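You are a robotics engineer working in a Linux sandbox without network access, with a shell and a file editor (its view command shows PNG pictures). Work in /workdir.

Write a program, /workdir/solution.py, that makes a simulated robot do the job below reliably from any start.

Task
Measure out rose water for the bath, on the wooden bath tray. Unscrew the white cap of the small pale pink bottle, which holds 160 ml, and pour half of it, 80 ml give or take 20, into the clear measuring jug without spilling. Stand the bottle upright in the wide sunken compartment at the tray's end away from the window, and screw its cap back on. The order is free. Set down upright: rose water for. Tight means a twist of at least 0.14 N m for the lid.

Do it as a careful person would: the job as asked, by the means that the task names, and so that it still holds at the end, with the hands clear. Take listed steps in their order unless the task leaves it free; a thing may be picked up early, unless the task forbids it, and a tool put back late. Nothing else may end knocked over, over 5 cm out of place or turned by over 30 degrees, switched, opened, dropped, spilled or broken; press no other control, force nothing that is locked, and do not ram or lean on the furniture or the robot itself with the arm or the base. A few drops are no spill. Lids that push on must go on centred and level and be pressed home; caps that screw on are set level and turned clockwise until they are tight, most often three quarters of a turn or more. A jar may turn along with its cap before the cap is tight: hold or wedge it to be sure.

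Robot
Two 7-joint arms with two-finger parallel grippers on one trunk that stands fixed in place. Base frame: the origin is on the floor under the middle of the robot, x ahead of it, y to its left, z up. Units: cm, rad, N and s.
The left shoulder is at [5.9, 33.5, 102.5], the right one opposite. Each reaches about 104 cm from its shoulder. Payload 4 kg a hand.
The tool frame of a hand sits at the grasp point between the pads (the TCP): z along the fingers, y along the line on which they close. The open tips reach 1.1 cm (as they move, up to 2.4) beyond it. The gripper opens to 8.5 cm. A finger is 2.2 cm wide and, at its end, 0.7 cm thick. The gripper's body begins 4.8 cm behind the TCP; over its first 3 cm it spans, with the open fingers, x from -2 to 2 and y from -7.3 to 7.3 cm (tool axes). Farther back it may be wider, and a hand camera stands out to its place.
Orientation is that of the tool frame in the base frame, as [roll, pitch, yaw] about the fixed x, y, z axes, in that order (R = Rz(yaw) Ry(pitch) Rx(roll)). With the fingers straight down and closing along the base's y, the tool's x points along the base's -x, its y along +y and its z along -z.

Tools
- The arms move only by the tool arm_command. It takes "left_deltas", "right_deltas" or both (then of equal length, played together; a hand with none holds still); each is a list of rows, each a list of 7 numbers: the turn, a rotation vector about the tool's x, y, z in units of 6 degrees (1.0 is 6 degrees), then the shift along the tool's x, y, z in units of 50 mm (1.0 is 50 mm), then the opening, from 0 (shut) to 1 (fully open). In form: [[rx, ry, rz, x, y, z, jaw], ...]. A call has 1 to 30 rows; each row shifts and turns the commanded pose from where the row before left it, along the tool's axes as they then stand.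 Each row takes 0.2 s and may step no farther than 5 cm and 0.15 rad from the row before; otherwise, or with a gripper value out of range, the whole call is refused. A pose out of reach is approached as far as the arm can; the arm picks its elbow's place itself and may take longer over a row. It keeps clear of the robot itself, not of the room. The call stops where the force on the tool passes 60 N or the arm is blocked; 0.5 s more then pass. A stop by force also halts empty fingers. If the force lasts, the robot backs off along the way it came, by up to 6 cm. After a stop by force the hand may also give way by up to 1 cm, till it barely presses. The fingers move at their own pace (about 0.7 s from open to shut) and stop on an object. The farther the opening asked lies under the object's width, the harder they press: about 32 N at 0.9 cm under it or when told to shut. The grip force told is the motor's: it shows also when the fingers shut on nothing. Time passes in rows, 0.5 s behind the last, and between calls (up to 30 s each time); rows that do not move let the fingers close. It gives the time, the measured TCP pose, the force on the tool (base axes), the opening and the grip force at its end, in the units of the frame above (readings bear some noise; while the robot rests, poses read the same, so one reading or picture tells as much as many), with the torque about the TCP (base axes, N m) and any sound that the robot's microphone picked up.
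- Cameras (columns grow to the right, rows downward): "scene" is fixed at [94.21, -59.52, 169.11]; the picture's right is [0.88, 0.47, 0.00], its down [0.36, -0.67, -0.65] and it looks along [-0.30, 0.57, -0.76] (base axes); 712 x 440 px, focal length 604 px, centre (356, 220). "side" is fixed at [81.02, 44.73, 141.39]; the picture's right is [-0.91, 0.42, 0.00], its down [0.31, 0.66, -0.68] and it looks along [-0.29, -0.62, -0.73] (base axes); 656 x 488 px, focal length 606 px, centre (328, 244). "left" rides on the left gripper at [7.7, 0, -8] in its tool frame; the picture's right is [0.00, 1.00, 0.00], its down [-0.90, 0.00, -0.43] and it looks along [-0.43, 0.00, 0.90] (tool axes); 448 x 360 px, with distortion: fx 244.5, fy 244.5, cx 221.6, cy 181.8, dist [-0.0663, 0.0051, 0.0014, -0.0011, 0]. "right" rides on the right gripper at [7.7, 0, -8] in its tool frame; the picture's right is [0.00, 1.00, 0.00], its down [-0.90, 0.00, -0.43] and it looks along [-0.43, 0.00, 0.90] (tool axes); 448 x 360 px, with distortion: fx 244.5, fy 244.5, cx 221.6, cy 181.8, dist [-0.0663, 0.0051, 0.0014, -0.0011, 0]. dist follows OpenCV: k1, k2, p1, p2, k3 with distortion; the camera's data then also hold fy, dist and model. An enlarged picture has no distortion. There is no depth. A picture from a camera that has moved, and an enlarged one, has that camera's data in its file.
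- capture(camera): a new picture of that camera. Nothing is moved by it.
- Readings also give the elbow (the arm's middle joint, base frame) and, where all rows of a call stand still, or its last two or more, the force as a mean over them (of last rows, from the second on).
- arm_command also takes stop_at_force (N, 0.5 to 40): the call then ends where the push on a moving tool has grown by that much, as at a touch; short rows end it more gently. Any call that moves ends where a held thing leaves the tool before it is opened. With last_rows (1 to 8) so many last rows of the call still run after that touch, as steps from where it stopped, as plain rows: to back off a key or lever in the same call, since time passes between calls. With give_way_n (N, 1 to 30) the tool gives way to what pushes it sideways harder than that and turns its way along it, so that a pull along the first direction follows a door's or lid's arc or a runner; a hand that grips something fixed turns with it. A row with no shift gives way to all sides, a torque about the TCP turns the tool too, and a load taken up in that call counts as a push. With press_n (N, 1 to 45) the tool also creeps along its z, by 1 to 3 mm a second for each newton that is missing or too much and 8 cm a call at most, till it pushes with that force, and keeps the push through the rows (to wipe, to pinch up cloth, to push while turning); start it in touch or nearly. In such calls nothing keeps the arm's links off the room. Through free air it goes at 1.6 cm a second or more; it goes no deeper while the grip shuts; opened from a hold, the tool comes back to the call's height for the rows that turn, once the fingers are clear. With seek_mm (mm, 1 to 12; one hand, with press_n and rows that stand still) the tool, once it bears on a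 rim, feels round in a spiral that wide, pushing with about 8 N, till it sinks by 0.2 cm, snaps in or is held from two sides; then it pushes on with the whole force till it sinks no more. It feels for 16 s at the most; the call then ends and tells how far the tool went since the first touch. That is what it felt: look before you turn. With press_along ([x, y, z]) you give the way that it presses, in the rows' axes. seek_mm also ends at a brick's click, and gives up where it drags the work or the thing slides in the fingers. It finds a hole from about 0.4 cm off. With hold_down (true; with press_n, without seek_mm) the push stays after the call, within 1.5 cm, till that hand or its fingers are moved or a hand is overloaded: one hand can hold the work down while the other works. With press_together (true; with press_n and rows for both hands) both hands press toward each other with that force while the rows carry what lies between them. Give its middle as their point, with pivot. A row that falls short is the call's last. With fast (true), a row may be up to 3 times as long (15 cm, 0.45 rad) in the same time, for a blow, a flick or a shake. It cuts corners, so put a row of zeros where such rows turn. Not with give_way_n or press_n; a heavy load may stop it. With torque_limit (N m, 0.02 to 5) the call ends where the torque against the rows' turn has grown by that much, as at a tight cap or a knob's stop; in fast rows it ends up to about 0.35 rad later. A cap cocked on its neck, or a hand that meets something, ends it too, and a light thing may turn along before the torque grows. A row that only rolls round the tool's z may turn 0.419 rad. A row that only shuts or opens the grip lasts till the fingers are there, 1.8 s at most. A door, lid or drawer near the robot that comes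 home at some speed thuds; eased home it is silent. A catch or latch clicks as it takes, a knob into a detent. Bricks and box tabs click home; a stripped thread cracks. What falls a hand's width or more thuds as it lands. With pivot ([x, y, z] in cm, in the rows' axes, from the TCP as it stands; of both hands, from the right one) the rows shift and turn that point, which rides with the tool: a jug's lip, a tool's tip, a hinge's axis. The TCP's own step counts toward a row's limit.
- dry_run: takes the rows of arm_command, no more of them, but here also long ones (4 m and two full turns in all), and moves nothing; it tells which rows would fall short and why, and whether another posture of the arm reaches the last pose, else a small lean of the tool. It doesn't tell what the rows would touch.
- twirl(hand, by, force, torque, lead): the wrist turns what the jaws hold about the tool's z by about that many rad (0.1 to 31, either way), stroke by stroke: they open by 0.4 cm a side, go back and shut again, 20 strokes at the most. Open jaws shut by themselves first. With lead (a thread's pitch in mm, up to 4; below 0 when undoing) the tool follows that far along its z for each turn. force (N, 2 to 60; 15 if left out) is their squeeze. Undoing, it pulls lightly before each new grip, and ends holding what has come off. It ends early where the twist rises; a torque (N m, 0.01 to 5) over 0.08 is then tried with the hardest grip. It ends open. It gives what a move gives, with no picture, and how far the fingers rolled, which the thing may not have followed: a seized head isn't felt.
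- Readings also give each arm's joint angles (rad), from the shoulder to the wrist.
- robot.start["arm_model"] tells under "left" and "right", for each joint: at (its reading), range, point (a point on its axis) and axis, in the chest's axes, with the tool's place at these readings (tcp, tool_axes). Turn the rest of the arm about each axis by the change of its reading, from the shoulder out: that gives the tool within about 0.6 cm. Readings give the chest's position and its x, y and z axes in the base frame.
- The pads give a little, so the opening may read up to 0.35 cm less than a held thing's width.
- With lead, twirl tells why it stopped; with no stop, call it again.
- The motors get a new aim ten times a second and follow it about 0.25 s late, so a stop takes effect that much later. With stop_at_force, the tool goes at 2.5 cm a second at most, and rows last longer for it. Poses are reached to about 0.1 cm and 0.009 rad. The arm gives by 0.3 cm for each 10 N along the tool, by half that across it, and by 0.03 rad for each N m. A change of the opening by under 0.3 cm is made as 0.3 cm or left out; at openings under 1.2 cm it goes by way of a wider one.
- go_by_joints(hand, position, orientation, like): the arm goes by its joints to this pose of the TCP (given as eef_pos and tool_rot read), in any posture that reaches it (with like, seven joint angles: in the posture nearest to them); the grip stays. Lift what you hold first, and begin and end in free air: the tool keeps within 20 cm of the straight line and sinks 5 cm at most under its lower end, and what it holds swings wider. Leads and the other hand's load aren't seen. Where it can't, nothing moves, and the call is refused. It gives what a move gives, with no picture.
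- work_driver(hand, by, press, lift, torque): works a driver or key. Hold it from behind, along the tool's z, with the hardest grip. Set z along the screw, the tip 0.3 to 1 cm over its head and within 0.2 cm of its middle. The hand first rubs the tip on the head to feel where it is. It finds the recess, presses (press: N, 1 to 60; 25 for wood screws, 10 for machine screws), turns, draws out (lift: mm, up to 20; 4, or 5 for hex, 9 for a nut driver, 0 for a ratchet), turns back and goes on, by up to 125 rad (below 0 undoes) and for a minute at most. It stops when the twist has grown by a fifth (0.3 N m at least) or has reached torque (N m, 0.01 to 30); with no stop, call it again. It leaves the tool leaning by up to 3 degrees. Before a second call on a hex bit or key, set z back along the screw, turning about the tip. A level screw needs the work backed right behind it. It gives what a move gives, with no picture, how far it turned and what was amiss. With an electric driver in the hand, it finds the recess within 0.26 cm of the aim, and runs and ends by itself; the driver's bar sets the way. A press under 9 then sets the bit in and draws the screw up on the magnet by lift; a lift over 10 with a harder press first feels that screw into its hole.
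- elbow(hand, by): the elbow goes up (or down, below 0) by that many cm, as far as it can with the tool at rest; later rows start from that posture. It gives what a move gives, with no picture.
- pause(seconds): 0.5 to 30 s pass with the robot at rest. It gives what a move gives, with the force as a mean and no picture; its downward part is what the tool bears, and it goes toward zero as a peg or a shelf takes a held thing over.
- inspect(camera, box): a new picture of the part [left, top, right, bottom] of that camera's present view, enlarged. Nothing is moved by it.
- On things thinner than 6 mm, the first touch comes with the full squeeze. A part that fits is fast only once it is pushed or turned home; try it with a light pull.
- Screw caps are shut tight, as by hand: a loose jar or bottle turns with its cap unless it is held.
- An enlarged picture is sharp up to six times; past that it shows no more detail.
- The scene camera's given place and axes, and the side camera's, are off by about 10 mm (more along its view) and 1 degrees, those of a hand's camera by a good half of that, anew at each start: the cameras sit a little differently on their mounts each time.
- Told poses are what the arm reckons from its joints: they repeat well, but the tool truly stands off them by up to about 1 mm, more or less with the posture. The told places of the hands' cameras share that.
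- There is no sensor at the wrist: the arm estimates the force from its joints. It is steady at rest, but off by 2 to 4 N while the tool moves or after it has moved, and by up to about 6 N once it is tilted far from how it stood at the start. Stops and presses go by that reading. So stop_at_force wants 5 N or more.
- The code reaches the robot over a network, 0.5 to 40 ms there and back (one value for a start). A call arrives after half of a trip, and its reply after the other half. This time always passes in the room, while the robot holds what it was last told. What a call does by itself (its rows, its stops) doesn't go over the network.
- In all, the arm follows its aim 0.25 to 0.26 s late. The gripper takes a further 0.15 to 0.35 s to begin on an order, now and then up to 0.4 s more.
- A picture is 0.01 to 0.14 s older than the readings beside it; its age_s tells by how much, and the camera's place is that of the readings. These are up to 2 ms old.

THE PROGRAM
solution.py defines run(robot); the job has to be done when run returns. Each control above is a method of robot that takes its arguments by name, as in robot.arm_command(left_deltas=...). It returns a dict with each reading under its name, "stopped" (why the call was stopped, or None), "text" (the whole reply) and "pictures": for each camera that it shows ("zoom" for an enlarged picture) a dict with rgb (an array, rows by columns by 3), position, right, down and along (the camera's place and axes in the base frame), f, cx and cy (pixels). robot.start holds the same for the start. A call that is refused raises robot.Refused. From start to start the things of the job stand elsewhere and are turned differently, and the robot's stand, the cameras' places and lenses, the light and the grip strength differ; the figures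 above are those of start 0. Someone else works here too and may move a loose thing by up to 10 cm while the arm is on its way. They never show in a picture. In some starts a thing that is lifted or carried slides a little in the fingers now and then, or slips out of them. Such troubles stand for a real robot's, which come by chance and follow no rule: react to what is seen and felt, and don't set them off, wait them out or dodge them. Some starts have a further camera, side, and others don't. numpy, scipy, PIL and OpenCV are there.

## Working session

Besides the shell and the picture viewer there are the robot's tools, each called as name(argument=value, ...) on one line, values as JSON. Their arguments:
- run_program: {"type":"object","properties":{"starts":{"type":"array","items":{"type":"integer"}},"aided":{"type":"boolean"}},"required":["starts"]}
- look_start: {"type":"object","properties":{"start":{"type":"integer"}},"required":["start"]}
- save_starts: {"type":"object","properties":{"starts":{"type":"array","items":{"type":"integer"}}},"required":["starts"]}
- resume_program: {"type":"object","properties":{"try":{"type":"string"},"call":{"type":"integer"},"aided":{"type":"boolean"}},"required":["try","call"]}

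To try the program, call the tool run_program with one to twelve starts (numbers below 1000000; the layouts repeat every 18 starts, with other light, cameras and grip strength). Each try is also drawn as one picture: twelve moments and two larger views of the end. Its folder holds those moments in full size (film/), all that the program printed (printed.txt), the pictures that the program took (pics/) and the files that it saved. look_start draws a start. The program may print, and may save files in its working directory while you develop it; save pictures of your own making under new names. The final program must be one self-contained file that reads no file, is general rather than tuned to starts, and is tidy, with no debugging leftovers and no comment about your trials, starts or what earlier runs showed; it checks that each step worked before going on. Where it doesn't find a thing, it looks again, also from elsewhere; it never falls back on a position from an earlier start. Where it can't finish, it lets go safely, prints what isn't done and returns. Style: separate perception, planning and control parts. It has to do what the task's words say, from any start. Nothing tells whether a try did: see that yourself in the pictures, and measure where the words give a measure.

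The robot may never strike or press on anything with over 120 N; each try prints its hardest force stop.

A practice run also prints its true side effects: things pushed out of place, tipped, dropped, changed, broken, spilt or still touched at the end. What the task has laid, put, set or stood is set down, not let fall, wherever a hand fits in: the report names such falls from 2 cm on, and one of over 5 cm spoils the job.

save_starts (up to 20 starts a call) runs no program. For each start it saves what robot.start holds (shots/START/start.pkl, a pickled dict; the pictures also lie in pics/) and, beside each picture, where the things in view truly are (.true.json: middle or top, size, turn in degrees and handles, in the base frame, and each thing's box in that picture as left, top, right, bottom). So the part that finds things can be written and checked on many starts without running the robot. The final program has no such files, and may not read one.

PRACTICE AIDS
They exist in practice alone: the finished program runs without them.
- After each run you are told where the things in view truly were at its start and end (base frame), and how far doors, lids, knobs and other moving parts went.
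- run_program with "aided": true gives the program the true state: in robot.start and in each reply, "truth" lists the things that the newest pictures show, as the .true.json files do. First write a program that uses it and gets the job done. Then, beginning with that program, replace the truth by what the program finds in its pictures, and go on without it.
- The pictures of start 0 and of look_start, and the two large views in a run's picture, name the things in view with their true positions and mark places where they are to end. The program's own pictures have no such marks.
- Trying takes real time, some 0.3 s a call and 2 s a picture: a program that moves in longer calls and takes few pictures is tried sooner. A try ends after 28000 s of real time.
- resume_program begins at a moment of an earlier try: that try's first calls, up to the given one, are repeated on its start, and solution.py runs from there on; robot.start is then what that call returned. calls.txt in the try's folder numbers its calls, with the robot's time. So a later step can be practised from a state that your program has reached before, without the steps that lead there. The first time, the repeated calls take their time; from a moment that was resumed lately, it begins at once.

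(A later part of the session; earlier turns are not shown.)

```bash
cd /workdir; sed -n 420,860p dev/sol.py
```

```text
    return None if found is None else found - height * UP


def find_close_by(view, outline, expected, reach):
    """A small thing in one close view; `reach` is how far it may be off: away from the eye, sideways and up."""
    sight = expected - view.position
    distance = np.linalg.norm(sight)
    away = unit(flat(sight))
    axes = np.column_stack([away, np.cross(UP, away), UP])
    along, sideways = sight @ axes / distance, np.array([0.0, 1.0, 0.0])
    fine = 3 * distance / view.focal[0]
    coarse = min(0.7 * fine * distance, 0.6)
    grain = np.column_stack([coarse * along, fine * sideways, fine * np.cross(along, sideways)])
    return search([view], outline, expected, reach, grain, axes, blurs=(2.5, 1))


def find_swung_bottle(view, pads, hinge):
    """The foot and the axis of a closed bottle that has slid down and swung about the pads' line; or None."""
    axes = np.eye(4)
    axes[:3, :3] = np.column_stack([np.cross(hinge, UP), hinge, UP])
    centre = np.array([0, 0, CAP_HEIGHT - GRIP_HEIGHT - 1.4, 0])
    found = search([view], SwingingOutline(CAP_AT_ANY_LEAN, pads, hinge), centre, [0.15, 0.3, 2.3, 0.85],
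                   np.diag([0.2, 0.1, 0.12, 0.03]), axes, blurs=(3, 1.5))
    if found is None:
        return None
    swing = turn(found[3] * hinge)
    return pads + swing @ (found[:3] - CAP_HEIGHT * UP), swing[:, 2]


def find_level(view, foot, highest):
    """How high the liquid stands in the upright bottle, or None: its far edge is an arc with a calm disc under it."""
    heights = np.arange(1.5, highest, 0.05)
    arcs = [RoundOutline([(height, radius, 125, 235, 40, 0)], [], knee=0.08, enough=0)
            for height, radius in zip(heights, np.interp(heights, BORE_HEIGHTS, BORE_RADII))]
    edges = np.array([support([view], arc, foot[None], 1.5)[0] for arc in arcs])
    scores = np.array([edges[i] - edges[i - 28:i - 6].mean() if i >= 28 else 0 for i in range(len(heights))])
    scores[np.abs(heights - LABEL_TOP) < 0.4] = 0
    return heights[scores.argmax()] if scores.max() > 0.4 else None


# ======================================================================================================
# Planning
# ======================================================================================================


class ArmModel:
    """The kinematics of one arm, used to choose postures and to keep within reach."""

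    def __init__(self, start, side):
        model = start["arm_model"][side]
        chest_axes, chest = np.array(start["chest axes"]).T, np.array(start["chest position"])
        self.rest, self.ranges = np.array(model["at"]), np.array(model["range"])
        self.points = np.array(model["point"]) @ chest_axes.T + chest
        self.pivots = unit(np.array(model["axis"]) @ chest_axes.T)
        self.tcp = chest_axes @ np.array(model["tcp"]) + chest
        self.tool_axes = chest_axes @ np.array(model["tool_axes"]).T
        self.shoulder, elbow, wrist = self.points[[1, 3, 5]]
        self.span = np.linalg.norm(elbow - self.shoulder) + np.linalg.norm(wrist - elbow)
        self.hand_length = np.linalg.norm(self.tcp - wrist)

    def forward(self, joints):
        """The tool's position and axes, and each joint's point and axis."""
        axes, shift, points, pivots = np.eye(3), np.zeros(3), [], []
        for point, pivot, angle in zip(self.points, self.pivots, joints - self.rest):
            points.append(axes @ point + shift)
            pivots.append(axes @ pivot)
            axes = axes @ turn(pivot * angle)
            shift = points[-1] - axes @ point
        return axes @ self.tcp + shift, axes @ self.tool_axes, np.array(points), np.array(pivots)

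    def posture(self, position, axes, seed):
        """Joint angles for a pose, near the seed and with the elbow high in front of the shoulder."""
        elbow = self.shoulder + [24, 0, 38]
        joints = np.array(seed, float)
        for _ in range(120):
            tcp, tool_axes, points, pivots = self.forward(joints)
            error = np.append((position - tcp) / 30, Rotation.from_matrix(axes @ tool_axes.T).as_rotvec())
            jacobian = np.vstack([np.cross(pivots, tcp - points).T / 30, pivots.T])
            lifting = np.append(np.cross(pivots[:3], points[3] - points[:3]) @ (elbow - points[3]) / 900, np.zeros(4))
            change = jacobian.T @ np.linalg.solve(jacobian @ jacobian.T + 1e-4 * np.eye(6), error)
            change += 0.3 * (lifting - np.linalg.pinv(jacobian) @ jacobian @ lifting)
            joints = np.clip(joints + change / max(1, 5 * np.abs(change).max()), *self.ranges.T)
        return joints

    def slack(self, position, fingers):
        """How much farther the wrist could reach with the TCP here and the fingers pointing that way."""
        return self.span - np.linalg.norm(position - self.hand_length * fingers - self.shoulder)


def side_axes(azimuth, pitch=GRIP_PITCH):
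    """Tool axes with the fingers along the azimuth, dipped by the pitch, and the camera on top."""
    fingers = np.cos(pitch) * heading(azimuth) - np.sin(pitch) * UP
    closing = heading(azimuth - np.pi / 2)
    return np.column_stack([np.cross(closing, fingers), closing, fingers])


def down_axes(azimuth):
    """Tool axes with the fingers straight down and the camera toward the azimuth."""
    return side_axes(azimuth, np.pi / 2)


def tipping(direction, angle):
    """The turn that tips an upright thing toward a level direction."""
    return turn(angle * np.cross(UP, direction))


def aimed(axes, target, distance):
    """The pose with these axes from which the hand's camera looks at the target."""
    return target - axes @ (distance * CAMERA_SIGHT + CAMERA_PLACE), axes


def survey_poses(tray):
    """Views for the right hand: four round the tray's near end, two elsewhere that tell the scale, and a low one."""
    camera_dip = np.arctan2(-CAMERA_SIGHT[0], CAMERA_SIGHT[2])
    views = ((0, 88, 40, 9, -2), (70, 80, 38, 9, -2), (45, 62, 38, 9, -2), (5, 58, 36, 9, -2),
             (10, 66, 40, 11, -16), (15, 48, 50, 33, 0), (28, 45, 35, 9, -2))
    return [aimed(side_axes(tray.yaw + np.radians(azimuth), np.radians(dip) - camera_dip),
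                  tray.point(along, across, 3), distance) for azimuth, dip, distance, along, across in views]


def jug_watch_pose(jug, azimuth):
    """Where the left hand waits with the cap: clear of the pour, its camera on the jug."""
    axes = tipping(heading(azimuth), -np.radians(30)) @ down_axes(azimuth + np.pi)
    return aimed(axes, jug + (JUG_HEIGHT + 8) * UP, 33)


def jug_clearance(places, azimuths, opening, jug):
    """The gap between the jug and the bottle with the right hand round it, for each place and azimuth."""
    pad = opening / 2
    flank = np.array([(1.6, pad + 0.8), (-1, pad + 1.3), (-3, pad + 2.4), (-5, 7.3), (-8, 7.3), (-14, 4.5)])
    hand = np.vstack([flank, flank * [1, -1]])
    to_jug = (jug - places)[..., :2]
    ahead = to_jug[..., 0] * np.cos(azimuths) + to_jug[..., 1] * np.sin(azimuths)
    aside = to_jug[..., 1] * np.cos(azimuths) - to_jug[..., 0] * np.sin(azimuths)
    to_hand = np.hypot(ahead[..., None] - hand[:, 0], aside[..., None] - hand[:, 1]).min(-1)
    return np.minimum(to_hand, np.hypot(ahead, aside) - BOTTLE_RADIUS) - JUG_RADIUS


def grasp_azimuth(foot, jug):
    """The way to come at the bottle: clear of the jug, and else as near to the working azimuth as can be."""
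    def cost(azimuth):
        run_in = foot - np.arange(0, 13)[:, None] * heading(azimuth)
        return 2 * abs(azimuth - WORK_AZIMUTH) - min(jug_clearance(run_in, azimuth, BODY_OPENING, jug).min(), 1.5)

    return min(np.radians(np.arange(5, 51, 5)), key=cost)


def carry_route(start, azimuth, end, tray, jug):
    """Places and azimuths that take the bottle round the jug; None where there is no room beside it."""
    share = np.linspace(0, 1, 9)
    azimuths = np.append(np.full(len(share), azimuth), azimuth + share * (WORK_AZIMUTH - azimuth))

    def through(corner):
        return np.vstack([start + share[:, None] * (corner - start), corner + share[:, None] * (end - corner)])

    def clearance(places):
        return jug_clearance(places, azimuths, 2 * BOTTLE_RADIUS, jug)

    def cost(places):
        length = np.linalg.norm(np.diff(places, axis=0), axis=1).sum()
        return length + 5 * (np.maximum(3 - clearance(places), 0) ** 2).sum()

    corners = [tray.point(along, across) for along in range(-2, 13, 2) for across in range(-8, 9, 2)]
    places = min((through(corner) for corner in corners), key=cost)
    return list(zip(places, azimuths)) if clearance(places).min() > 0 else None


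def standing_spot(tray, jug, left_arm):
    """A place in the compartment that the left hand reaches, and the turn by which the bottle must lean for it."""
    def plan(across):
        spot = tray.point(-0.2, across)
        inward = unit(flat(left_arm.shoulder - spot))
        for angle in np.radians(np.arange(0, 8.1, 0.5)):
            lean = tipping(inward, angle)
            if left_arm.slack(spot + lean[:, 2] * (CAP_HEIGHT + 4), -lean[:, 2]) > 1.3:
                break
        crowding = max(2 - jug_clearance(spot, WORK_AZIMUTH, BODY_OPENING, jug), 0)
        return np.degrees(angle) + 0.05 * abs(across) + 10 * crowding, spot, lean

    return min(map(plan, np.linspace(-5, 5, 11)), key=lambda choice: choice[0])[1:]


def firm_place(tray, foot):
    """The nearest place where the bottle stands with its whole foot, on the board or else in the compartment."""
    along, across, _ = tray.local(foot)
    if along > COMPARTMENT_HALF_LENGTH + BOTTLE_RADIUS:
        return tray.ground_under(foot)
    return tray.point(np.clip(along, -0.4, 0.4), np.clip(across, -5.3, 5.3))


def free_place(tray, things, shoulder):
    """A place on the tray's near end where a hand that leans toward the shoulder stays far from the things."""
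    def room(place):
        hand = place + np.array([[0], [4], [10]]) * unit(flat(shoulder - place))
        return min((np.linalg.norm(flat(hand - thing), axis=1) - [3, 7, 7]).min() for thing in things)

    places = [tray.ground_under(tray.point(along, across)) for along in (0, 7) for across in (-6.5, 0, 6.5)]
    return max(places, key=room)


def liquid_below(tilt, surface):
    """The ml inside the tilted bottle that lie under a level plane `surface` cm above the middle of its foot."""
    heights = spaced(BORE_HEIGHTS[0], LIP_HEIGHT, 290)
    radii = np.interp(heights, BORE_HEIGHTS, BORE_RADII)
    chord = np.clip((surface - heights * np.cos(tilt)) / (radii * max(np.sin(tilt), 1e-6)), -1, 1)
    areas = radii ** 2 * (np.pi - np.arccos(chord) + chord * np.sqrt(1 - chord ** 2))
    return areas.sum() * (heights[1] - heights[0])


def pour_tilt(keep):
    """The tilt at which the stream dies down with `keep` ml left, standing a little above the lip."""
    tilts = np.radians(np.arange(100, 55, -0.25))
    kept = [liquid_below(tilt, LIP_HEIGHT * np.cos(tilt) - BORE_RADII[-1] * np.sin(tilt) + 0.3) for tilt in tilts]
    return np.interp(keep, kept, tilts)


def pour_pose(jug, tilt, held_foot, held_axis):
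    """The right hand's pose at one tilt of the pour; the bottle's foot and axis are given in the tool's axes."""
    azimuth = np.radians(20)
    toward = heading(azimuth + np.pi / 2)
    upright = side_axes(azimuth, np.arctan2(-held_axis[2], held_axis[0]))
    lip = held_foot + LIP_HEIGHT * held_axis + BORE_RADII[-1] * toward @ upright
    back = np.interp(np.degrees(tilt), [0, 40, 60], [8, 4, 1.8])
    above = np.interp(np.degrees(tilt), [0, 40, 60, 75, 90], [16.3, 11, 7, 4.5, 3])
    axes = tipping(toward, tilt) @ upright
    return jug - back * toward + (JUG_HEIGHT + above) * UP - axes @ lip, axes


# ======================================================================================================
# Control
# ======================================================================================================


class Hand:
    """One arm with its gripper and camera."""

    def __init__(self, robot, side):
        self.robot, self.side = robot, side
        self.model = ArmModel(robot.start, side)
        self.opening = FULL_OPENING
        self.mount = np.zeros(6)
        self.note(robot.start)
        self.start_pose = self.position, self.axes

    def note(self, reply):
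        self.position = np.array(reply[self.side + "_eef_pos"], float)
        self.axes = Rotation.from_euler("xyz", reply[self.side + "_tool_rot"]).as_matrix()
        self.width = reply[self.side + "_width"]
        self.joints = reply[self.side + "_joint angles"]
        return reply

    def local(self, point):
        return (point - self.position) @ self.axes

    def world(self, point):
        return self.position + self.axes @ point

    def holds(self, widths):
        return self.opening == 0 and widths[0] < self.width < widths[1]

    def follow(self, poses, **options):
        """Passes through the poses, one in each row. Returns why it was stopped, or None."""
        for first in range(0, len(poses), 30):
            position, axes, rows = self.position, self.axes, []
            for next_position, next_axes in poses[first:first + 30]:
                twist = Rotation.from_matrix(axes.T @ next_axes).as_rotvec() / np.radians(6)
                shift = (next_position - position) @ axes / 5
                rows.append([float(value) for value in (*twist, *shift, self.opening / FULL_OPENING)])
                position, axes = next_position, next_axes
            reply = self.note(self.robot.arm_command(**{self.side + "_deltas": rows}, **options))
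            if reply["stopped"]:
                return reply["stopped"]
        return None

    def travel(self, corners, step=2.0, **options):
        """Goes along straight lines from pose to pose. Returns why it was stopped, or None."""
        poses = [(self.position, self.axes)]
        for position, axes in corners:
            start, start_axes = poses[-1]
            twist = Rotation.from_matrix(start_axes.T @ axes).as_rotvec()
            count = int(np.ceil(max(np.linalg.norm(position - start) / step, np.linalg.norm(twist) / 0.12, 1)))
            poses += [(start + share * (position - start), start_axes @ turn(share * twist))
                      for share in np.arange(1, count + 1) / count]
        return self.follow(poses[1:], **options)

    def shift(self, vector, step=2.0):
        """Goes by a vector, or as far as it can. Returns why it was stopped, or None."""
        return self.travel([(self.position + vector, self.axes)], step)

    def move(self, position, axes=None, step=2.0):
        """Goes straight to a pose through free air."""
        stopped = self.travel([(position, self.axes if axes is None else axes)], step)
        if stopped or np.linalg.norm(self.position - position) > 1.0:
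            raise Unfinished(f"the {self.side} hand did not get where it was sent ({stopped or 'out of reach'})")

    def swing(self, position, axes, seed):
        """Goes to a pose by the joints, in a posture like the seed with the elbow high."""
        like = self.model.posture(position, axes, seed)
        orientation = Rotation.from_matrix(axes).as_euler("xyz")
        reply = self.note(self.robot.go_by_joints(hand=self.side, position=position.tolist(),
                                                  orientation=orientation.tolist(), like=like.tolist()))
        if reply["stopped"]:
            raise Unfinished(f"the {self.side} arm was stopped on its way ({reply['stopped']})")

    def feel_toward(self, position):
        """Creeps toward a position; True if it touched something on the way."""
        return self.travel([(position, self.axes)], step=0.2, stop_at_force=6) is not None

    def stay(self, rows, **options):
        return self.follow([(self.position, self.axes)] * rows, **options)

    def grip(self, opening):
        self.opening = opening
        self.stay(1)

    def twirl(self, sense, **options):
        """Turns the cap along its thread till something ends that. Returns the angle and why it ended, or None."""
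        rolled = 0.0
        for _ in range(3):
            reply = self.note(self.robot.twirl(hand=self.side, by=7.0 * sense, lead=THREAD_LEAD_MM * sense, **options))
            self.opening = 0 if self.width < CAP_WIDTHS[1] else CAP_OPENING
            rolled += reply["fingers rolled"]
            if reply["stopped"]:
                break
        return abs(rolled), reply["stopped"] or ""

    def look(self):
        return View(self.robot.capture(camera=self.side)["pictures"][self.side], self.mount)

    def zoom(self, point, half_height):
        """An enlarged picture of what lies round a point; the hand's first picture serves to frame it."""
        first = View(self.robot.start["pictures"][self.side], self.mount)
        point = self.start_pose[0] + self.start_pose[1] @ self.local(point)
        size = np.array(first.rgb.shape[1::-1], float)
        half = min(half_height * first.focal[0] / np.linalg.norm(point - first.position) / size[1], 0.5) * size
        middle = np.clip(first.project(point), half, size - half)
        box = [int(value) for value in (*(middle - half), *(middle + half))]
        return View(self.robot.inspect(camera=self.side, box=box)["pictures"]["zoom"], self.mount)

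    def find(self, outline, expected, reach):
        """Looks for a small thing near where it is expected; returns its place, or None."""
        return find_close_by(self.zoom(expected, max(reach[1:]) + 2.8), outline, expected, reach)


class Scene:
    """Where the tray and the jug are, as the right hand's camera finds them."""

    def __init__(self, hand):
        self.hand = hand
        self.tray = self.jug = None
        self.jug_rechecked = False

    def survey(self):
        """Finds the tray and the jug, calibrating the camera on the way; returns the bottle's foot."""
        pictures = self.hand.robot.start["pictures"]
        first = View(pictures["right"])
        rough = find_tray_afar([first, View(pictures["left"])]) or self.look_round_for_tray()
        for _ in range(3):
            views = self.look_from_all_sides(rough)
            self.hand.mount = calibrate_mount([first] + views)
            self.tray = find_tray(views[:4], rough)
            if self.tray:
                return self.find_things(True, views)
            rough = find_tray_afar(views[:4]) or self.look_round_for_tray()
        raise Unfinished("the tray's end compartment was not found")

    def swing(self, position, axes):
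        self.hand.swing(position, axes, [0.2, 1.0, -0.1, 1.5, 0.0, -0.9 - 1.2 * axes[2, 2], 0.1])

    def look_round_for_tray(self):
        for across in (-10, 5, -22):
            self.swing(*aimed(side_axes(0, np.radians(60)), np.array([68.0, across, 58]), 50))
            rough = find_tray_afar([self.hand.look()])
            if rough:
                return rough
        raise Unfinished("the bath tray was not found")

    def look_from_all_sides(self, tray):
        views = []
        for pose in survey_poses(tray):
            self.swing(*pose)
            views.append(self.hand.look())
        return views

    def find_things(self, closed, views=None):
        """Finds the jug and returns the bottle's foot; what isn't in these views is looked for in new ones."""
        for _ in range(3):
            if views is None:
                self.hand.move(*survey_poses(self.tray)[-1])
                views = self.look_from_all_sides(self.tray)
            jug, foot = find_jug(views[:4], self.tray), find_bottle(views[:4], self.tray, closed)
            if jug is not None and foot is not None:
                self.jug_rechecked = self.jug is not None and np.linalg.norm(jug - self.jug) < 0.8
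                self.jug = jug
                return foot
            views = None
        raise Unfinished(f"the {'jug' if jug is None else 'bottle'} was not found standing on the tray")

    def jug_in_doubt(self, hand, enough):
        """True if a glance doesn't show the jug in its place, unless a survey has just borne that place out."""
        borne_out, self.jug_rechecked = self.jug_rechecked, False
        return not borne_out and not shows_jug(hand.look(), self.jug, enough)


class Bottle:
    """The bottle, as the right hand finds, holds and moves it."""

    def __init__(self, hand, scene):
        self.hand, self.scene = hand, scene
        self.closed = True
        self.foot = None
        self.held_foot = self.held_axis = None
        self.lean = np.eye(3)

    @property
    def held(self):
        return self.hand.holds(BODY_WIDTHS)

    def point(self, height):
        """A point on the axis of the held bottle."""
        return self.hand.world(self.held_foot + height * self.held_axis)

    def upright_axes(self, azimuth=None):
        """The tool's axes that hold the bottle upright, with the fingers toward the azimuth, or as they point now."""
        if azimuth is None:
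            azimuth = np.arctan2(self.hand.axes[1, 2], self.hand.axes[0, 2])
        return side_axes(azimuth, max(np.arctan2(-self.held_axis[2], self.held_axis[0]), 0))

    def sight(self, foot, reach):
        """Looks for the cap or the neck ring of a bottle that is expected at `foot`; True if it is seen."""
        outline, height = (CAP, CAP_HEIGHT) if self.closed else (RING, RING_HEIGHT)
        found = self.hand.find(replace(outline, lean=self.lean), foot + height * self.lean[:, 2], reach)
        self.foot = foot if found is None else found - height * self.lean[:, 2]
        return found is not None

    def sight_standing(self, reach, tolerance):
        """Looks for the bottle on the tray; True if it stands within the tolerance of where it was."""
        expected = self.scene.tray.ground_under(self.foot)
        return self.sight(expected, [reach, reach, 1.2]) and np.linalg.norm(self.foot - expected) < tolerance

    def sight_held(self):
```

```bash
cd /workdir; sed -n 860,1242p dev/sol.py
```

```text
    def sight_held(self):
        """Looks how the bottle sits in the fingers; False if it is gone, unseen, or has slid or swung far."""
        expected = self.foot = self.point(0)
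        if not self.held:
            return False
        seen = self.sight(expected, [1.5, 0.4, 2.6])
        if self.closed and (not seen or np.linalg.norm(flat(self.foot - expected)) > 1.1):
            swung = find_swung_bottle(self.hand.look(), self.hand.position, unit(flat(self.hand.axes[:, 1])))
            if swung:
                self.foot, self.held_axis = swung[0], swung[1] @ self.hand.axes
        self.held_foot = self.hand.local(self.foot)
        return seen and np.linalg.norm(self.foot + GRIP_HEIGHT * UP - self.hand.position) < 1.2

    def read_level(self, highest):
        """How high the liquid stands in the upright bottle; None if that can't be seen."""
        for half_height in (5.0, 7.0):
            level = find_level(self.hand.zoom(self.foot + 8 * UP, half_height), self.foot, highest)
            if level is not None:
                return level
        return None

    def take(self):
        """Closes the hand round the standing bottle; if things aren't as expected, they are surveyed anew."""
        for _ in range(4):
            if self.approach() and self.close():
                return
            self.find_anew()
        raise Unfinished("the bottle could not be gripped")

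    def find_anew(self):
        self.let_go()
        self.foot = self.scene.find_things(self.closed)

    def approach(self):
        """Brings the open fingers round the bottle, looking for it again at each stage of the way in."""
        axes = side_axes(grasp_azimuth(self.foot, self.scene.jug))
        self.hand.opening = BODY_OPENING
        for short, reach, tolerance in ((STANDOFF, 4.5, 3.0), (6, 3.0, 1.5), (0, 1.5, 1.2)):
            self.hand.move(self.foot + GRIP_HEIGHT * UP - short * axes[:, 2], axes)
            if not self.sight_standing(reach, tolerance):
                return False
            if short == STANDOFF and self.scene.jug_in_doubt(self.hand, enough=0.36):
                return False
        return True

    def close(self):
        """Shuts the fingers on the bottle that stands between them, and notes how it sits."""
        self.held_axis = UP @ side_axes(0)
        self.hand.move(self.foot + GRIP_HEIGHT * UP, self.upright_axes(), step=1.0)
        self.hand.grip(0)
        seen = self.held and self.sight_standing(0.8, 1.0)
        self.held_foot = self.hand.local(self.foot)
        return seen

    def let_go(self):
        """Opens the fingers and draws the hand back from the bottle."""
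        self.hand.grip(BODY_OPENING)
        fingers = unit(flat(self.hand.axes[:, 2]))
        self.hand.shift(-max(STANDOFF - (self.foot - self.hand.position) @ fingers, 0) * fingers)

    def bring(self, feet, azimuths=None, step=1.0):
        """Takes the upright bottle's foot through the places; True if it got there and is still in the fingers."""
        if not self.held:
            return False
        all_axes = [self.upright_axes(azimuth) for azimuth in azimuths or [None] * len(feet)]
        stopped = self.hand.travel([(foot - axes @ self.held_foot, axes) for foot, axes in zip(feet, all_axes)], step)
        self.foot = self.point(0)
        return self.held and not stopped

    def lift_to(self, height):
        return self.bring([flat(self.foot) + height * UP])

    def lower(self, place):
        """Lowers the held bottle onto a place of the tray till it bears; False if it hangs on an edge."""
        if np.linalg.norm(self.foot - place) > 0.9:
            hover = flat(place) + (self.scene.tray.centre[2] + CARRY_HEIGHT) * UP
            height = max(self.foot[2], hover[2])
            self.bring([flat(self.foot) + height * UP, flat(place) + height * UP, hover])
            self.sight_held()
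            self.bring([hover])
        if self.held:
            self.hand.feel_toward(self.hand.position - (self.foot[2] - place[2] + 1.2) * UP)
        self.sight_held()
        return not self.held or self.foot[2] < place[2] + BOARD_HEIGHT / 2

    def set_down(self, place):
        """Stands the bottle at a place, lets it settle upright and grips it afresh, also if it has slipped out."""
        if not any(self.lower(place + along * self.scene.tray.axes[:, 0]) for along in (0, -1.2, 1.2)):
            raise Unfinished("the bottle would not stand level on the tray")
        was_held = self.held
        self.hand.grip(BODY_OPENING)
        self.hand.stay(4)
        if not (was_held and self.sight_standing(1.5, 1.2) and self.close()):
            self.foot = self.scene.tray.ground_under(self.foot)
            self.let_go()
            self.take()

    def carry(self, spot):
        """Carries the standing bottle just above the tray, round the jug, to above a spot; True if it got there."""
        azimuth = np.arctan2(self.hand.axes[1, 2], self.hand.axes[0, 2])
        route = carry_route(self.foot, azimuth, spot, self.scene.tray, self.scene.jug)
        height = self.scene.tray.centre[2] + CARRY_HEIGHT + (0 if route else JUG_HEIGHT)
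        places, azimuths = zip(*route or [(spot, WORK_AZIMUTH)])
        self.lift_to(height)
        if not self.sight_held():
            return False
        arrived = self.bring([flat(place) + height * UP for place in places], azimuths, step=2.0)
        self.sight_held()
        return arrived

    def stand_at(self, spot):
        """Stands the bottle at a spot in the compartment, and keeps hold of it."""
        for _ in range(10):
            if self.scene.tray.sunken_at(self.foot) and np.linalg.norm(self.foot - spot) < 1.3:
                return
            self.set_down(spot if self.carry(spot) else firm_place(self.scene.tray, self.foot))
        raise Unfinished("the bottle could not be stood in the compartment")

    def tip(self, lean):
        """Tips the standing bottle from upright by a small turn, on the edge of its foot."""
        axes = lean @ self.upright_axes(WORK_AZIMUTH)
        foot = self.point(0) + BOTTLE_RADIUS * (np.linalg.norm(lean[:2, 2]) - np.linalg.norm(self.lean[:2, 2])) * UP
        self.hand.move(foot - axes @ self.held_foot, axes)
        self.lean = lean

    def measure(self):
        """Where the foot of the held bottle is, as exactly as its cap or its neck ring shows it."""
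        for reach in ([0.8, 0.5, 1.2], [1.5, 1.0, 2.0]):
            if self.sight(self.point(0), reach):
                return self.foot
        raise Unfinished(f"the bottle's {'cap' if self.closed else 'neck'} was not seen")


class Cap:
    """The cap, as the left hand takes it off the bottle, keeps it and puts it back."""

    def __init__(self, hand, bottle):
        self.hand, self.bottle = hand, bottle
        self.tight_height = None
        self.seat = self.seat_axes = self.joints = None

    @property
    def held(self):
        return self.hand.holds(CAP_WIDTHS)

    @property
    def axis(self):
        return self.bottle.lean[:, 2]

    @property
    def waypoint(self):
        """A point above and beside the bottle, by which the hand comes and goes."""
        return self.bottle.point(CAP_HEIGHT) + np.array([-7.0, 11.0, 16.0])

    def find_top(self):
        """The cap's top as the left hand finds it. Two views half a turn apart cancel its camera's error."""
        top = self.bottle.foot + CAP_HEIGHT * self.axis
        axes = self.bottle.lean @ down_axes(WORK_AZIMUTH + np.pi)
        self.hand.opening = CAP_OPENING + 1
        self.hand.move(top + 12 * self.axis - 3 * unit(flat(top - self.hand.model.shoulder)), axes, step=3.0)
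        sightings = []
        for roll in (0, -np.pi / 2, -np.pi):
            self.hand.move(top + 4 * self.axis, axes @ turn(roll * UP))
            if roll != -np.pi / 2:
                view = self.hand.zoom(top, 4.0)
                found = find_close_by(view, replace(CAP, lean=self.bottle.lean), top, [2.0, 1.3, 2.2])
                if found is not None:
                    ray = found - view.position
                    sightings.append(view.position + ray * ((top - view.position) @ self.axis) / (ray @ self.axis))
        if len(sightings) == 2 and np.linalg.norm(np.mean(sightings, 0) - top) < 1.2:
            return np.mean(sightings, 0)
        return top

    def let_go(self):
        """Opens the fingers and rises off the cap."""
        self.hand.grip(CAP_OPENING)
        self.hand.shift(5 * self.axis, step=1.0)

    def take_off(self):
        """Unscrews the cap and lifts it off the neck, noting where the hand stood as it came free."""
        for _ in range(4):
            self.hand.move(self.find_top() + CAP_GRIP_DEPTH * self.axis, step=1.0)
            self.hand.grip(0)
            if self.held and "come off" in self.hand.twirl(-1, force=30, torque=1.5)[1]:
                free, self.seat_axes = self.hand.position, self.hand.axes
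                self.hand.shift(5 * self.axis, step=1.0)
                if self.held:
                    self.bottle.closed = False
                    self.seat = free - self.bottle.measure()
                    return
            self.let_go()
            self.bottle.measure()
        raise Unfinished("the cap would not come off")

    def unscrew(self):
        """Takes the cap off the held bottle and out of the way."""
        closed_foot = self.bottle.measure()
        self.take_off()
        self.tight_height = (closed_foot - self.bottle.foot) @ self.axis
        self.hand.move(self.waypoint)
        self.joints = self.hand.joints

    def screw_on(self):
        """Puts the cap back and turns it tight; one that doesn't come down as far as it sat is taken off again."""
        self.hand.swing(self.waypoint, self.seat_axes, self.joints)
        for attempt in range(3):
            if attempt:
                self.take_off()
            open_foot = self.bottle.measure()
            self.set_on_neck(open_foot + self.seat)
            rolled, stopped = self.hand.twirl(1, force=20, torque=CAP_TORQUE)
            self.let_go()
            self.bottle.closed = True
            if not self.bottle.sight(open_foot, [1.0, 0.6, 1.6]):
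                self.bottle.closed = False
                break
            height = (self.bottle.foot - open_foot) @ self.axis
            if "torque asked for" in stopped and rolled > np.pi and abs(height - self.tight_height) < 0.25:
                self.hand.move(self.waypoint)
                return
        raise Unfinished("the cap would not screw on tight")

    def set_on_neck(self, seat):
        """Lowers the cap till it bears, feels round in case that is on the rim, and lets it rest on its thread."""
        def height():
            return (self.hand.position - seat) @ self.axis

        self.hand.move(seat + 5 * self.axis, self.seat_axes)
        self.hand.move(seat + 2 * self.axis, self.seat_axes, step=1.0)
        if not self.held or not self.hand.feel_toward(seat - 2.4 * self.axis):
            raise Unfinished("the cap did not meet the neck")
        touch, touch_height = self.hand.position, height()
        for width in (6, 10) if touch_height > -0.25 else (6,):
            self.hand.stay(2, press_n=8, seek_mm=width)
            if height() < touch_height - 0.5:
                break
            self.hand.move(touch, self.seat_axes, step=0.3)
        if height() > 0.35:
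            raise Unfinished("the cap would not go onto the neck")
        self.hand.grip(CAP_OPENING)
        self.hand.shift(-(height() + 0.5) * self.axis)

    def lay_down(self):
        """Lays the cap on a free place of the tray; the fingers point away from the shoulder to reach it."""
        scene, shoulder = self.bottle.scene, self.hand.model.shoulder
        place = free_place(scene.tray, [self.bottle.foot, scene.jug], shoulder)
        axes = tipping(unit(flat(shoulder - place)), np.radians(35)) @ self.hand.axes
        self.hand.shift(max(place[2] + 30 - self.hand.position[2], 0) * UP)
        self.hand.travel([(flat(place) + self.hand.position[2] * UP, axes), (place + 5 * UP, axes)], stop_at_force=10)
        self.hand.feel_toward(place + UP)
        self.hand.grip(CAP_OPENING)
        self.hand.shift(20 * UP)


# ======================================================================================================
# The job
# ======================================================================================================


class Job:
    """The steps of the job in their order, and the list of those that aren't done."""

    POURING, STANDING, CLOSING = "pouring half of the rose water", "standing the bottle", "screwing the cap on tight"

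    def __init__(self, robot):
        self.troubles = (Unfinished, robot.Refused)
        self.left, self.right = Hand(robot, "left"), Hand(robot, "right")
        self.scene = Scene(self.right)
        self.bottle = Bottle(self.right, self.scene)
        self.cap = Cap(self.left, self.bottle)
        self.spot = self.lean = None
        self.undone = [self.POURING, self.STANDING]

    def do(self):
        self.attempt(self.work)
        self.attempt(self.release_bottle)
        self.attempt(self.release_cap)
        print("Not done: " + "; ".join(self.undone) if self.undone else "Done.")

    def attempt(self, step, *arguments):
        try:
            step(*arguments)
        except self.troubles as trouble:
            print("Trouble:", trouble)

    def work(self):
        self.bottle.foot = self.scene.survey()
        self.bottle.take()
        first_level = self.bottle.read_level(RING_HEIGHT - 1.2)
        self.spot, self.lean = standing_spot(self.scene.tray, self.scene.jug, self.left.model)
        self.bottle.stand_at(self.spot)
        self.undone.append(self.CLOSING)
        self.work_on_cap(self.cap.unscrew)
        self.attempt(self.measure_out, first_level)
        if not self.bottle.held:
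            self.bottle.take()
        self.bottle.stand_at(self.spot)
        self.work_on_cap(self.cap.screw_on)
        self.undone.remove(self.CLOSING)

    def work_on_cap(self, step):
        """Runs a step of the left hand with the bottle leaning toward it as far as its reach asks."""
        self.bottle.tip(self.lean)
        try:
            step()
        finally:
            self.bottle.tip(np.eye(3))

    def measure_out(self, first_level):
        """Pours till half is out, going by the level in the bottle after each pour."""
        keep = (FULL_ML if first_level is None else liquid_below(0, first_level)) - POUR_ML
        aim = keep
        for _ in range(10):
            if not self.pour(pour_tilt(aim)):
                continue
            level = self.bottle.read_level((first_level or LABEL_TOP + 1.5) + 0.3)
            if level is None:
                raise Unfinished("the level in the bottle could not be read after the pour")
            short = liquid_below(0, level) - keep
            if short < -ALLOWED_ML:
                raise Unfinished(f"{POUR_ML - short:.0f} ml went into the jug")
            if short < 0.6 * ALLOWED_ML:
                self.undone.remove(self.POURING)
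                return
            aim -= min(short - 5, 12)
        raise Unfinished("the pours did not bring enough into the jug")

    def pour(self, tilt):
        """Carries the bottle to the jug, tips it and stands it back; False if it never came to the tipping."""
        bottle, scene = self.bottle, self.scene
        self.left.swing(*jug_watch_pose(scene.jug, np.radians(-65)), [-0.1, 1.0, -0.5, 1.0, 0.5, 1.3, -2.3])
        lined_up = (bottle.lift_to(self.spot[2] + 2) and bottle.sight_held()
                    and bottle.lift_to(scene.jug[2] + JUG_HEIGHT + 2.5)
                    and not self.right.travel(self.pour_poses([0])) and bottle.sight_held())
        jug_lost = lined_up and scene.jug_in_doubt(self.left, enough=0.48)
        if lined_up and not jug_lost:
            self.tip_out(tilt)
        if bottle.foot[2] > scene.jug[2] + JUG_HEIGHT and bottle.held:
            bottle.bring([flat(self.spot) + (scene.jug[2] + JUG_HEIGHT + 2.5) * UP], [WORK_AZIMUTH], step=2.0)
        bottle.foot = bottle.point(0)
        bottle.set_down(self.spot)
        if jug_lost:
            bottle.find_anew()
            bottle.take()
        bottle.stand_at(self.spot)
        return lined_up and not jug_lost

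    def pour_poses(self, tilts):
        return [pour_pose(self.scene.jug, tilt, self.bottle.held_foot, self.bottle.held_axis) for tilt in tilts]

    def tip_out(self, tilt):
        """Tips the bottle over the jug, slowly once the stream is near, waits for it to die down and rights it."""
        steep = np.radians(60)
        tilts = np.append(np.linspace(0, steep, 16)[1:], np.linspace(steep, tilt, 16)[1:])
        if not self.right.follow(self.pour_poses(tilts)):
            self.right.follow(self.pour_poses([tilt] * 25))
        reached = np.arccos(np.clip(UP @ self.right.axes @ self.bottle.held_axis, -1, 1))
        self.right.travel(self.pour_poses(np.linspace(reached, 0, 25)[1:]))
        self.bottle.sight_held()

    def release_bottle(self):
        """Leaves the bottle standing, checks from a step back that it does, and lifts the hand clear."""
        bottle = self.bottle
        if bottle.foot is None:
            return
        ground = self.scene.tray.ground_under(bottle.foot)
        if bottle.held and bottle.foot[2] > ground[2] + 0.9:
            bottle.lower(ground if self.spot is None else self.spot)
        bottle.let_go()
        if bottle.sight_standing(3.0, 3.0) and self.scene.tray.sunken_at(bottle.foot):
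            self.undone.remove(self.STANDING)
        self.right.shift(10 * UP)

    def release_cap(self):
        if self.cap.held and not self.bottle.closed:
            self.right.shift(np.array([0.0, -15.0, 20.0]))
            self.cap.lay_down()
        elif self.left.opening == 0:
            self.cap.let_go()


def run(robot):
    Job(robot).do()
```

```bash
cd /workdir; cat dev/spy.py; cat dev/brief.sh; dev/brief.sh 022_start34 50 70 260
```

```text
# ---------------------------------------------------------------- development harness (not part of the final file)
import copy, builtins, pickle, time, traceback, sys
np.set_printoptions(precision=2, suppress=True, linewidth=220)
_log = open("log.txt", "w")
def dlog(*a):
    builtins.print(*a, file=_log); _log.flush()
def print(*a):
    dlog("PRINT", *a); builtins.print(*a)
def _truth(reply):
    t = reply.get("truth") or []
    T = {x["name"]: x for x in t}
    out = ""
    for key, name in (("B", "rose water bottle"), ("L", "lid"), ("J", "measuring jug")):
        if name in T: out += f" {key}{T[name]['centre']}t{T[name]['tilt']}y{T[name]['yaw']:.0f}"
    return out
def _where():
    return ">".join(f.name for f in traceback.extract_stack() if f.filename == __file__ or f.filename.endswith("solution.py") if not f.name.startswith(("_", "<")) and f.name not in ("run", "do", "call", "follow", "traced", "attempt", "work", "work_on_cap", "travel", "zoom", "find", "sight"))
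class Spy:
    def __init__(s, robot):
        s._r = robot; s.n = 0; s.start = robot.start; s.Refused = robot.Refused; s.pic = 0
    def __getattr__(s, name):
        f = getattr(s._r, name)
        def call(**k):
            s.n += 1
            try: r = f(**k)
            except Exception as e:
                dlog(s.n, _where(), name, "REFUSED", e); raise
            side = k.get("hand") or k.get("camera") or ("left" if "left_deltas" in k else "right")
            if name in ("capture", "inspect"):
                pickle.dump({**r, "where": _where(), "side": side, "mount": getattr(_job, side).mount if side in ("left", "right") else None, "foot": _job.bottle.foot, "closed": _job.bottle.closed, "lean": _job.bottle.lean, "tray": _job.scene.tray and (_job.scene.tray.centre, _job.scene.tray.yaw)}, open(f"p{s.n:03d}.pkl", "wb"))
                dlog(s.n, _where(), name, side, _truth(r))
            else:
                extra = [l for l in r["text"].split("\n") if not l.startswith(("left_", "right_", "chest", "time", "truth")) and "joints allow" not in l]
                dlog(s.n, f"t{r['time']}", _where(), side, r[side + "_eef_pos"], "w", r[side + "_width"], "F", r[side + "_wrist_force"], "q", np.round(r[side + "_joint angles"], 2), _truth(r), extra if extra else "")
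            return r
        return call
_search = search
def search(views, outline, centre, reach, grain, axes, blurs=(2, 1)):
    name = "SWUNG" if isinstance(outline, SwingingOutline) else [k for k, v in globals().items() if isinstance(v, type(outline)) and getattr(v, "arcs", None) is getattr(outline, "arcs", None) and getattr(v, "edges", None) is getattr(outline, "edges", None)][0]
    t = time.process_time()
    weak = copy.copy(outline); weak.enough = -1
    place = _search(views, weak, centre, reach, grain, axes, blurs)
    score = support(views, outline, place[None], blurs[-1])[0]
    dlog("    search", name, place, "off", place - centre, f"score {score:.2f}", "" if score >= outline.enough else "REJECTED", f"{time.process_time() - t:.1f}s")
    return place if score >= outline.enough else None
_calibrate = calibrate_mount
def calibrate_mount(views):
    m = _calibrate(views); dlog("    mount", m[:3], np.degrees(m[3:])); return m
_find_level = find_level
def find_level(*a):
    v = _find_level(*a); dlog("    level", v, v and f"{liquid_below(0, v):.0f} ml"); return v
_Job = Job
def Job(robot):
    global _job
    _job = _Job(robot); return _job
_run = run
def run(robot):
    pickle.dump(robot.start, open("p000.pkl", "wb"))
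    try: _run(Spy(robot))
    except Exception:
        dlog(traceback.format_exc()); raise
#!/bin/sh
# brief.sh RUN FROM TO : compact log
awk -v a=${2:-0} -v b=${3:-9999} '/^[0-9]+ /{n=$1} n>=a && n<=b' /workdir/runs/$1/log.txt | grep -v " inspect \(left\|right\)\| capture " | sed 's/ q \[[^]]*\]//; s/ J\[[^]]*\]t0y0//; s/; the commanded pose.*//; s/stopped in row/stop/' | cut -c1-${4:-230}
50 t86.7 unscrew>take_off>grip>stay left [62.55, 5.96, 73.03] w 2.71 F [-0.5, -3.9, 1.7]  B[62.7, 6.0, 64.4]t1y106 L[62.6, 6.0, 71.4]t0y106 
51 t111.5 unscrew>take_off>twirl left [62.64, 5.86, 73.88] w 2.71 F [0.0, -1.8, 2.3]  B[62.7, 6.0, 64.4]t0y106 L[62.7, 5.9, 72.2]t1y56 ['fingers rolled: -5.411', 'strokes: 3', 'stopped: it has come off its thread and is still held']
52 t113.0 unscrew>take_off>shift left [62.65, 5.89, 78.93] w 2.71 F [-0.6, -3.9, 1.9]  B[62.7, 6.0, 64.4]t0y106 L[62.7, 6.0, 77.2]t1y56 
    search RING [62.7   6.05 70.13] off [0.11 0.13 0.02] score 0.66  0.3s
54 t115.6 unscrew>move left [55.52, 16.95, 88.21] w 2.71 F [0.2, -2.8, 2.4]  B[62.7, 6.0, 64.4]t0y106 L[55.5, 17.0, 86.5]t1y56 
55 t116.3 tip>move right [62.49, 5.91, 64.8] w 4.61 F [2.5, -4.3, -0.7]  B[62.7, 6.0, 64.4]t0y106 L[55.5, 17.0, 86.5]t1y56 
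56 t120.5 measure_out>pour>swing left [67.7, 25.71, 94.32] w 2.71 F [-3.2, -1.5, 3.3]  B[62.7, 6.0, 64.4]t0y106 L[68.1, 25.0, 92.8]t29y13 
57 t121.5 measure_out>pour>lift_to>bring right [62.63, 5.99, 66.52] w 4.61 F [3.0, -4.4, -4.5]  B[62.8, 6.1, 66.1]t0y106 L[68.1, 25.0, 92.8]t29y13 
    search RING [62.84  6.09 71.84] off [0.09 0.06 0.02] score 0.68  0.3s
59 t125.3 measure_out>pour>lift_to>bring right [62.7, 6.03, 80.87] w 4.15 F [3.1, -3.1, -4.6]  B[64.4, 7.0, 76.3]t4y105 L[68.1, 25.0, 92.8]t29y13 
60 t126.4 measure_out>pour>set_down>grip>stay right [62.71, 6.02, 80.9] w 6.6 F [2.3, -3.6, -1.5]  B[56.4, 2.7, 61.7]t84y109 L[68.1, 25.0, 92.8]t29y13 ['heard: thud']
61 t127.7 measure_out>pour>set_down>stay right [62.7, 6.02, 80.88] w 6.6 F [2.5, -3.5, -1.6]  B[56.5, 2.6, 61.6]t85y106 L[68.1, 25.0, 92.8]t29y13 
62 t128.4 measure_out>pour>set_down>let_go>grip>stay right [62.7, 6.02, 80.88] w 6.6 F [2.4, -3.5, -1.6]  B[56.5, 2.6, 61.6]t85y106 L[68.1, 25.0, 92.8]t29y13 
63 t130.1 measure_out>pour>set_down>let_go>shift right [52.49, 0.17, 80.93] w 6.6 F [3.2, -3.2, -1.1]  B[56.5, 2.6, 61.6]t85y106 L[68.1, 25.0, 92.8]t29y13 
64 t132.4 measure_out>pour>set_down>take>approach>move right [52.56, 0.11, 65.96] w 6.6 F [2.6, -3.2, 0.3]  B[56.5, 2.6, 61.6]t85y106 L[68.1, 25.0, 92.8]t29y13 
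    search RING [61.36  0.09 68.97] off [-1.51 -6.02 -0.9 ] score 0.29 REJECTED 0.7s
66 t133.9 measure_out>pour>set_down>take>find_anew>let_go>grip>stay right [52.57, 0.14, 66.03] w 6.6 F [2.4, -3.1, 0.1]  B[56.5, 2.6, 61.6]t85y106 L[68.1, 25.0, 92.8]t29y13 
67 t134.6 measure_out>pour>set_down>take>find_anew>let_go>shift right [52.54, 0.01, 66.02] w 6.6 F [2.5, -3.1, 0.4]  B[56.5, 2.6, 61.6]t85y106 L[68.1, 25.0, 92.8]t29y13 
68 t136.4 measure_out>pour>set_down>take>find_anew>find_things>move right [54.36, -5.36, 74.71] w 6.6 F [1.5, -2.4, -0.7]  B[56.5, 2.6, 61.6]t85y106 L[68.1, 25.0, 92.8]t29y13 
69 t144.7 measure_out>pour>set_down>take>find_anew>find_things>look_from_all_sides>swing>swing right [67.39, 3.98, 89.23] w 6.6 F [0.0, -0.8, -0.3]  B[56.5, 2.6, 61.6]t85y106 L[68.1, 25.0, 92.8]t29y13 
```

```bash
cd /workdir; dev/brief.sh 022_start35 56 64 260; echo; dev/brief.sh 022_start37 56 64 260; echo; dev/brief.sh 022_start114 55 80 220; ls runs/022_start34 | grep -v pkl; sed -n 55,64p runs/022_start34/calls.txt | cut -c1-300
```

```text
56 t113.1 measure_out>pour>swing left [72.81, 15.77, 93.86] w 2.67 F [1.3, -2.4, 0.2]  B[67.8, -3.1, 64.4]t0y54 L[73.0, 15.2, 92.7]t29y-36 
57 t114.1 measure_out>pour>lift_to>bring right [67.83, -3.09, 66.54] w 4.72 F [-2.9, -0.1, -0.7]  B[68.0, -3.0, 66.3]t0y54 L[73.0, 15.2, 92.7]t29y-36 
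    search RING [68.05 -2.96 71.88] off [0.2  0.11 0.02] score 0.69  0.2s
59 t115.7 measure_out>pour>lift_to>bring right [67.81, -3.11, 71.2] w 3.0 F [-1.8, 3.6, 2.4]  B[67.8, -3.1, 64.4]t0y45 L[73.0, 15.2, 92.7]t29y-36 ['stop 5 (right hand): the held thing left the tool
60 t117.0 measure_out>pour>set_down>grip>stay right [67.81, -3.11, 71.2] w 6.57 F [-2.4, 3.7, 2.3]  B[67.8, -3.1, 64.4]t0y45 L[73.0, 15.2, 92.7]t29y-36 
61 t118.3 measure_out>pour>set_down>stay right [67.81, -3.11, 71.2] w 6.57 F [-2.4, 3.6, 2.4]  B[67.8, -3.1, 64.4]t0y45 L[73.0, 15.2, 92.7]t29y-36 
62 t119.0 measure_out>pour>set_down>let_go>grip>stay right [67.81, -3.11, 71.2] w 6.57 F [-2.5, 3.6, 2.3]  B[67.8, -3.1, 64.4]t0y45 L[73.0, 15.2, 92.7]t29y-36 
63 t120.7 measure_out>pour>set_down>let_go>shift right [57.68, -9.0, 71.12] w 6.57 F [-2.1, 0.7, 1.8]  B[67.8, -3.1, 64.4]t0y45 L[73.0, 15.2, 92.7]t29y-36 
64 t121.8 measure_out>pour>set_down>take>approach>move right [57.66, -8.91, 66.03] w 6.57 F [-2.2, 1.4, 2.7]  B[67.8, -3.1, 64.4]t0y45 L[73.0, 15.2, 92.7]t29y-36 

56 t120.6 measure_out>pour>swing left [77.94, 20.79, 94.01] w 2.72 F [-0.1, 1.7, 1.6]  B[72.7, 5.9, 64.4]t0y-176 L[78.3, 20.1, 92.7]t29y85 
57 t121.5 measure_out>pour>lift_to>bring right [72.87, 5.99, 66.73] w 4.73 F [-0.4, 1.9, -6.9]  B[72.8, 6.0, 66.4]t0y-176 L[78.3, 20.1, 92.7]t29y85 
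    search RING [73.07  6.15 71.95] off [ 0.27  0.16 -0.04] score 0.66  0.3s
59 t123.6 measure_out>pour>lift_to>bring right [72.82, 5.96, 72.54] w 2.07 F [-2.1, 2.0, -3.7]  B[72.7, 5.8, 64.4]t1y-166 L[78.3, 20.0, 92.7]t29y85 ['stop 6 (right hand): the held thing left the tool
60 t124.9 measure_out>pour>set_down>grip>stay right [72.83, 5.99, 72.52] w 6.64 F [-2.5, 3.1, -4.1]  B[72.7, 5.6, 64.4]t0y-166 L[78.3, 20.1, 92.7]t29y85 
61 t126.2 measure_out>pour>set_down>stay right [72.83, 5.99, 72.52] w 6.64 F [-2.6, 3.2, -4.1]  B[72.7, 5.6, 64.4]t0y-166 L[78.3, 20.1, 92.7]t29y85 
62 t126.9 measure_out>pour>set_down>let_go>grip>stay right [72.83, 6.0, 72.52] w 6.64 F [-2.5, 3.2, -4.1]  B[72.7, 5.6, 64.4]t0y-166 L[78.3, 20.1, 92.7]t29y85 
63 t128.6 measure_out>pour>set_down>let_go>shift right [62.73, 0.1, 72.57] w 6.64 F [0.3, 4.1, -3.8]  B[72.7, 5.6, 64.4]t0y-166 L[78.3, 20.1, 92.6]t29y85 
64 t129.9 measure_out>pour>set_down>take>approach>move right [62.78, 0.28, 66.08] w 6.64 F [-2.1, 3.5, -3.5]  B[72.7, 5.6, 64.4]t0y-166 L[78.3, 20.1, 92.7]t29y85 

55 t115.5 tip>move right [67.55, 0.87, 64.81] w 4.64 F [0.9, -3.6, -0.3]  B[67.6, 0.9, 64.4]t0y139 L[60.6, 11.9, 86.4]t0y67 
56 t118.7 measure_out>pour>swing left [72.79, 20.84, 94.25] w 2.72 F [-1.6, 1.0, -1.5]  B[67.6, 0.9, 64.4]t0y139 L[73.2, 20.0, 92.8]t30y40 
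57 t119.7 measure_out>pour>lift_to>bring right [67.6, 0.85, 66.74] w 4.61 F [1.6, -3.1, 0.2]  B[67.7, 0.9, 64.4]t1y134 L[73.2, 20.0, 92.8]t30y40 
    search RING [67.79  0.92 70.02] off [ 0.16  0.07 -1.96] score 0.73  0.3s
59 t121.2 measure_out>pour>set_down>lower>feel_toward right [67.69, 0.93, 66.74] w 4.61 F [0.5, -3.4, -0.6]  B[67.7, 1.0, 64.4]t0y134 L[73.2, 20.0, 92.8]t30y40 ["stop 4 (right hand): the force on the tool changed by as m
    search RING [67.89  1.05 70.02] off [-0.03  0.04 -0.01] score 0.70  0.2s
61 t122.5 measure_out>pour>set_down>grip>stay right [67.68, 0.93, 66.73] w 6.64 F [0.3, -3.6, -1.1]  B[67.7, 1.0, 64.4]t0y134 L[73.2, 20.0, 92.8]t30y40 
62 t123.8 measure_out>pour>set_down>stay right [67.68, 0.93, 66.74] w 6.64 F [0.3, -3.7, -1.1]  B[67.7, 1.0, 64.4]t0y134 L[73.2, 20.0, 92.8]t30y40 
    search RING [67.83  1.07 69.99] off [-0.07  0.02  0.05] score 0.73  0.5s
64 t125.4 measure_out>pour>set_down>close>move right [67.81, 1.02, 64.65] w 6.64 F [-1.3, -1.7, 1.3]  B[67.7, 1.0, 64.4]t0y134 L[73.2, 20.0, 92.8]t30y40 
65 t127.2 measure_out>pour>set_down>close>grip>stay right [67.82, 1.03, 64.69] w 4.61 F [-1.1, -1.7, 1.8]  B[67.7, 1.0, 64.4]t0y134 L[73.2, 20.0, 92.8]t30y40 
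    search RING [67.91  1.05 70.02] off [ 0.08 -0.01  0.08] score 0.70  0.3s
67 t128.3 measure_out>pour>swing left [72.78, 20.81, 94.28] w 2.72 F [-1.6, 0.6, -1.3]  B[67.7, 1.0, 64.4]t0y134 L[73.2, 20.0, 92.8]t30y40 
68 t129.2 measure_out>pour>lift_to>bring right [67.75, 1.09, 66.59] w 4.61 F [-0.1, -2.2, -3.5]  B[67.6, 1.0, 66.3]t1y134 L[73.2, 20.0, 92.8]t30y40 
    search RING [67.82  1.19 71.89] off [-0.01  0.15 -0.03] score 0.69  0.3s
70 t133.1 measure_out>pour>lift_to>bring right [67.74, 1.03, 80.89] w 4.61 F [-1.3, -4.8, -2.2]  B[67.5, 0.9, 80.1]t2y135 L[73.2, 20.0, 92.8]t30y40 
71 t135.2 measure_out>pour right [82.72, -2.86, 79.66] w 4.61 F [-0.5, -2.9, -2.1]  B[82.5, -2.9, 78.9]t2y125 L[73.2, 20.0, 92.8]t30y40 
    search RING [82.8  -2.86 84.3 ] off [-0.04 -0.14 -0.66] score 0.56  0.3s
    search JUG [79.98  6.09 59.41] off [0.22 0.26 0.39] score 0.68  0.2s
74 t142.2 measure_out>pour>tip_out right [82.46, -1.9, 74.55] w 4.61 F [0.6, -4.9, -2.0]  B[82.5, -2.6, 74.5]t86y-172 L[73.2, 20.0, 92.8]t30y40 
75 t147.7 measure_out>pour>tip_out right [82.51, -2.01, 74.51] w 4.61 F [0.6, -3.5, -1.7]  B[82.5, -2.8, 74.5]t86y-172 L[73.2, 20.0, 92.8]t30y40 
76 t153.0 measure_out>pour>tip_out right [82.67, -2.56, 80.56] w 4.61 F [-0.7, -2.4, -1.7]  B[82.5, -2.6, 79.8]t2y125 L[73.2, 20.0, 92.8]t30y40 
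    search RING [82.41 -2.67 85.45] off [-0.37 -0.06  0.25] score 0.57  0.3s
78 t155.4 measure_out>pour>bring right [67.97, 1.17, 81.27] w 4.55 F [0.5, -2.8, -2.9]  B[67.7, 1.0, 80.2]t2y134 L[73.2, 20.0, 92.8]t30y40 
79 t158.9 measure_out>pour>set_down>lower>bring right [68.0, 0.98, 68.76] w 4.55 F [0.5, -4.6, -1.5]  B[67.4, 0.7, 67.3]t2y135 L[73.2, 20.0, 92.8]t30y40 
    search RING [67.61  0.78 73.07] off [-0.12 -0.08 -0.58] score 0.68  0.3s
calls.txt
film
film.png
log.txt
pics
printed.txt
solution.py
55 116.3 s arm_command
56 120.5 s go_by_joints
57 121.5 s arm_command
58 121.5 s inspect
59 125.3 s arm_command
60 126.4 s arm_command
61 127.7 s arm_command
62 128.4 s arm_command
63 130.1 s arm_command
64 132.4 s arm_command
```

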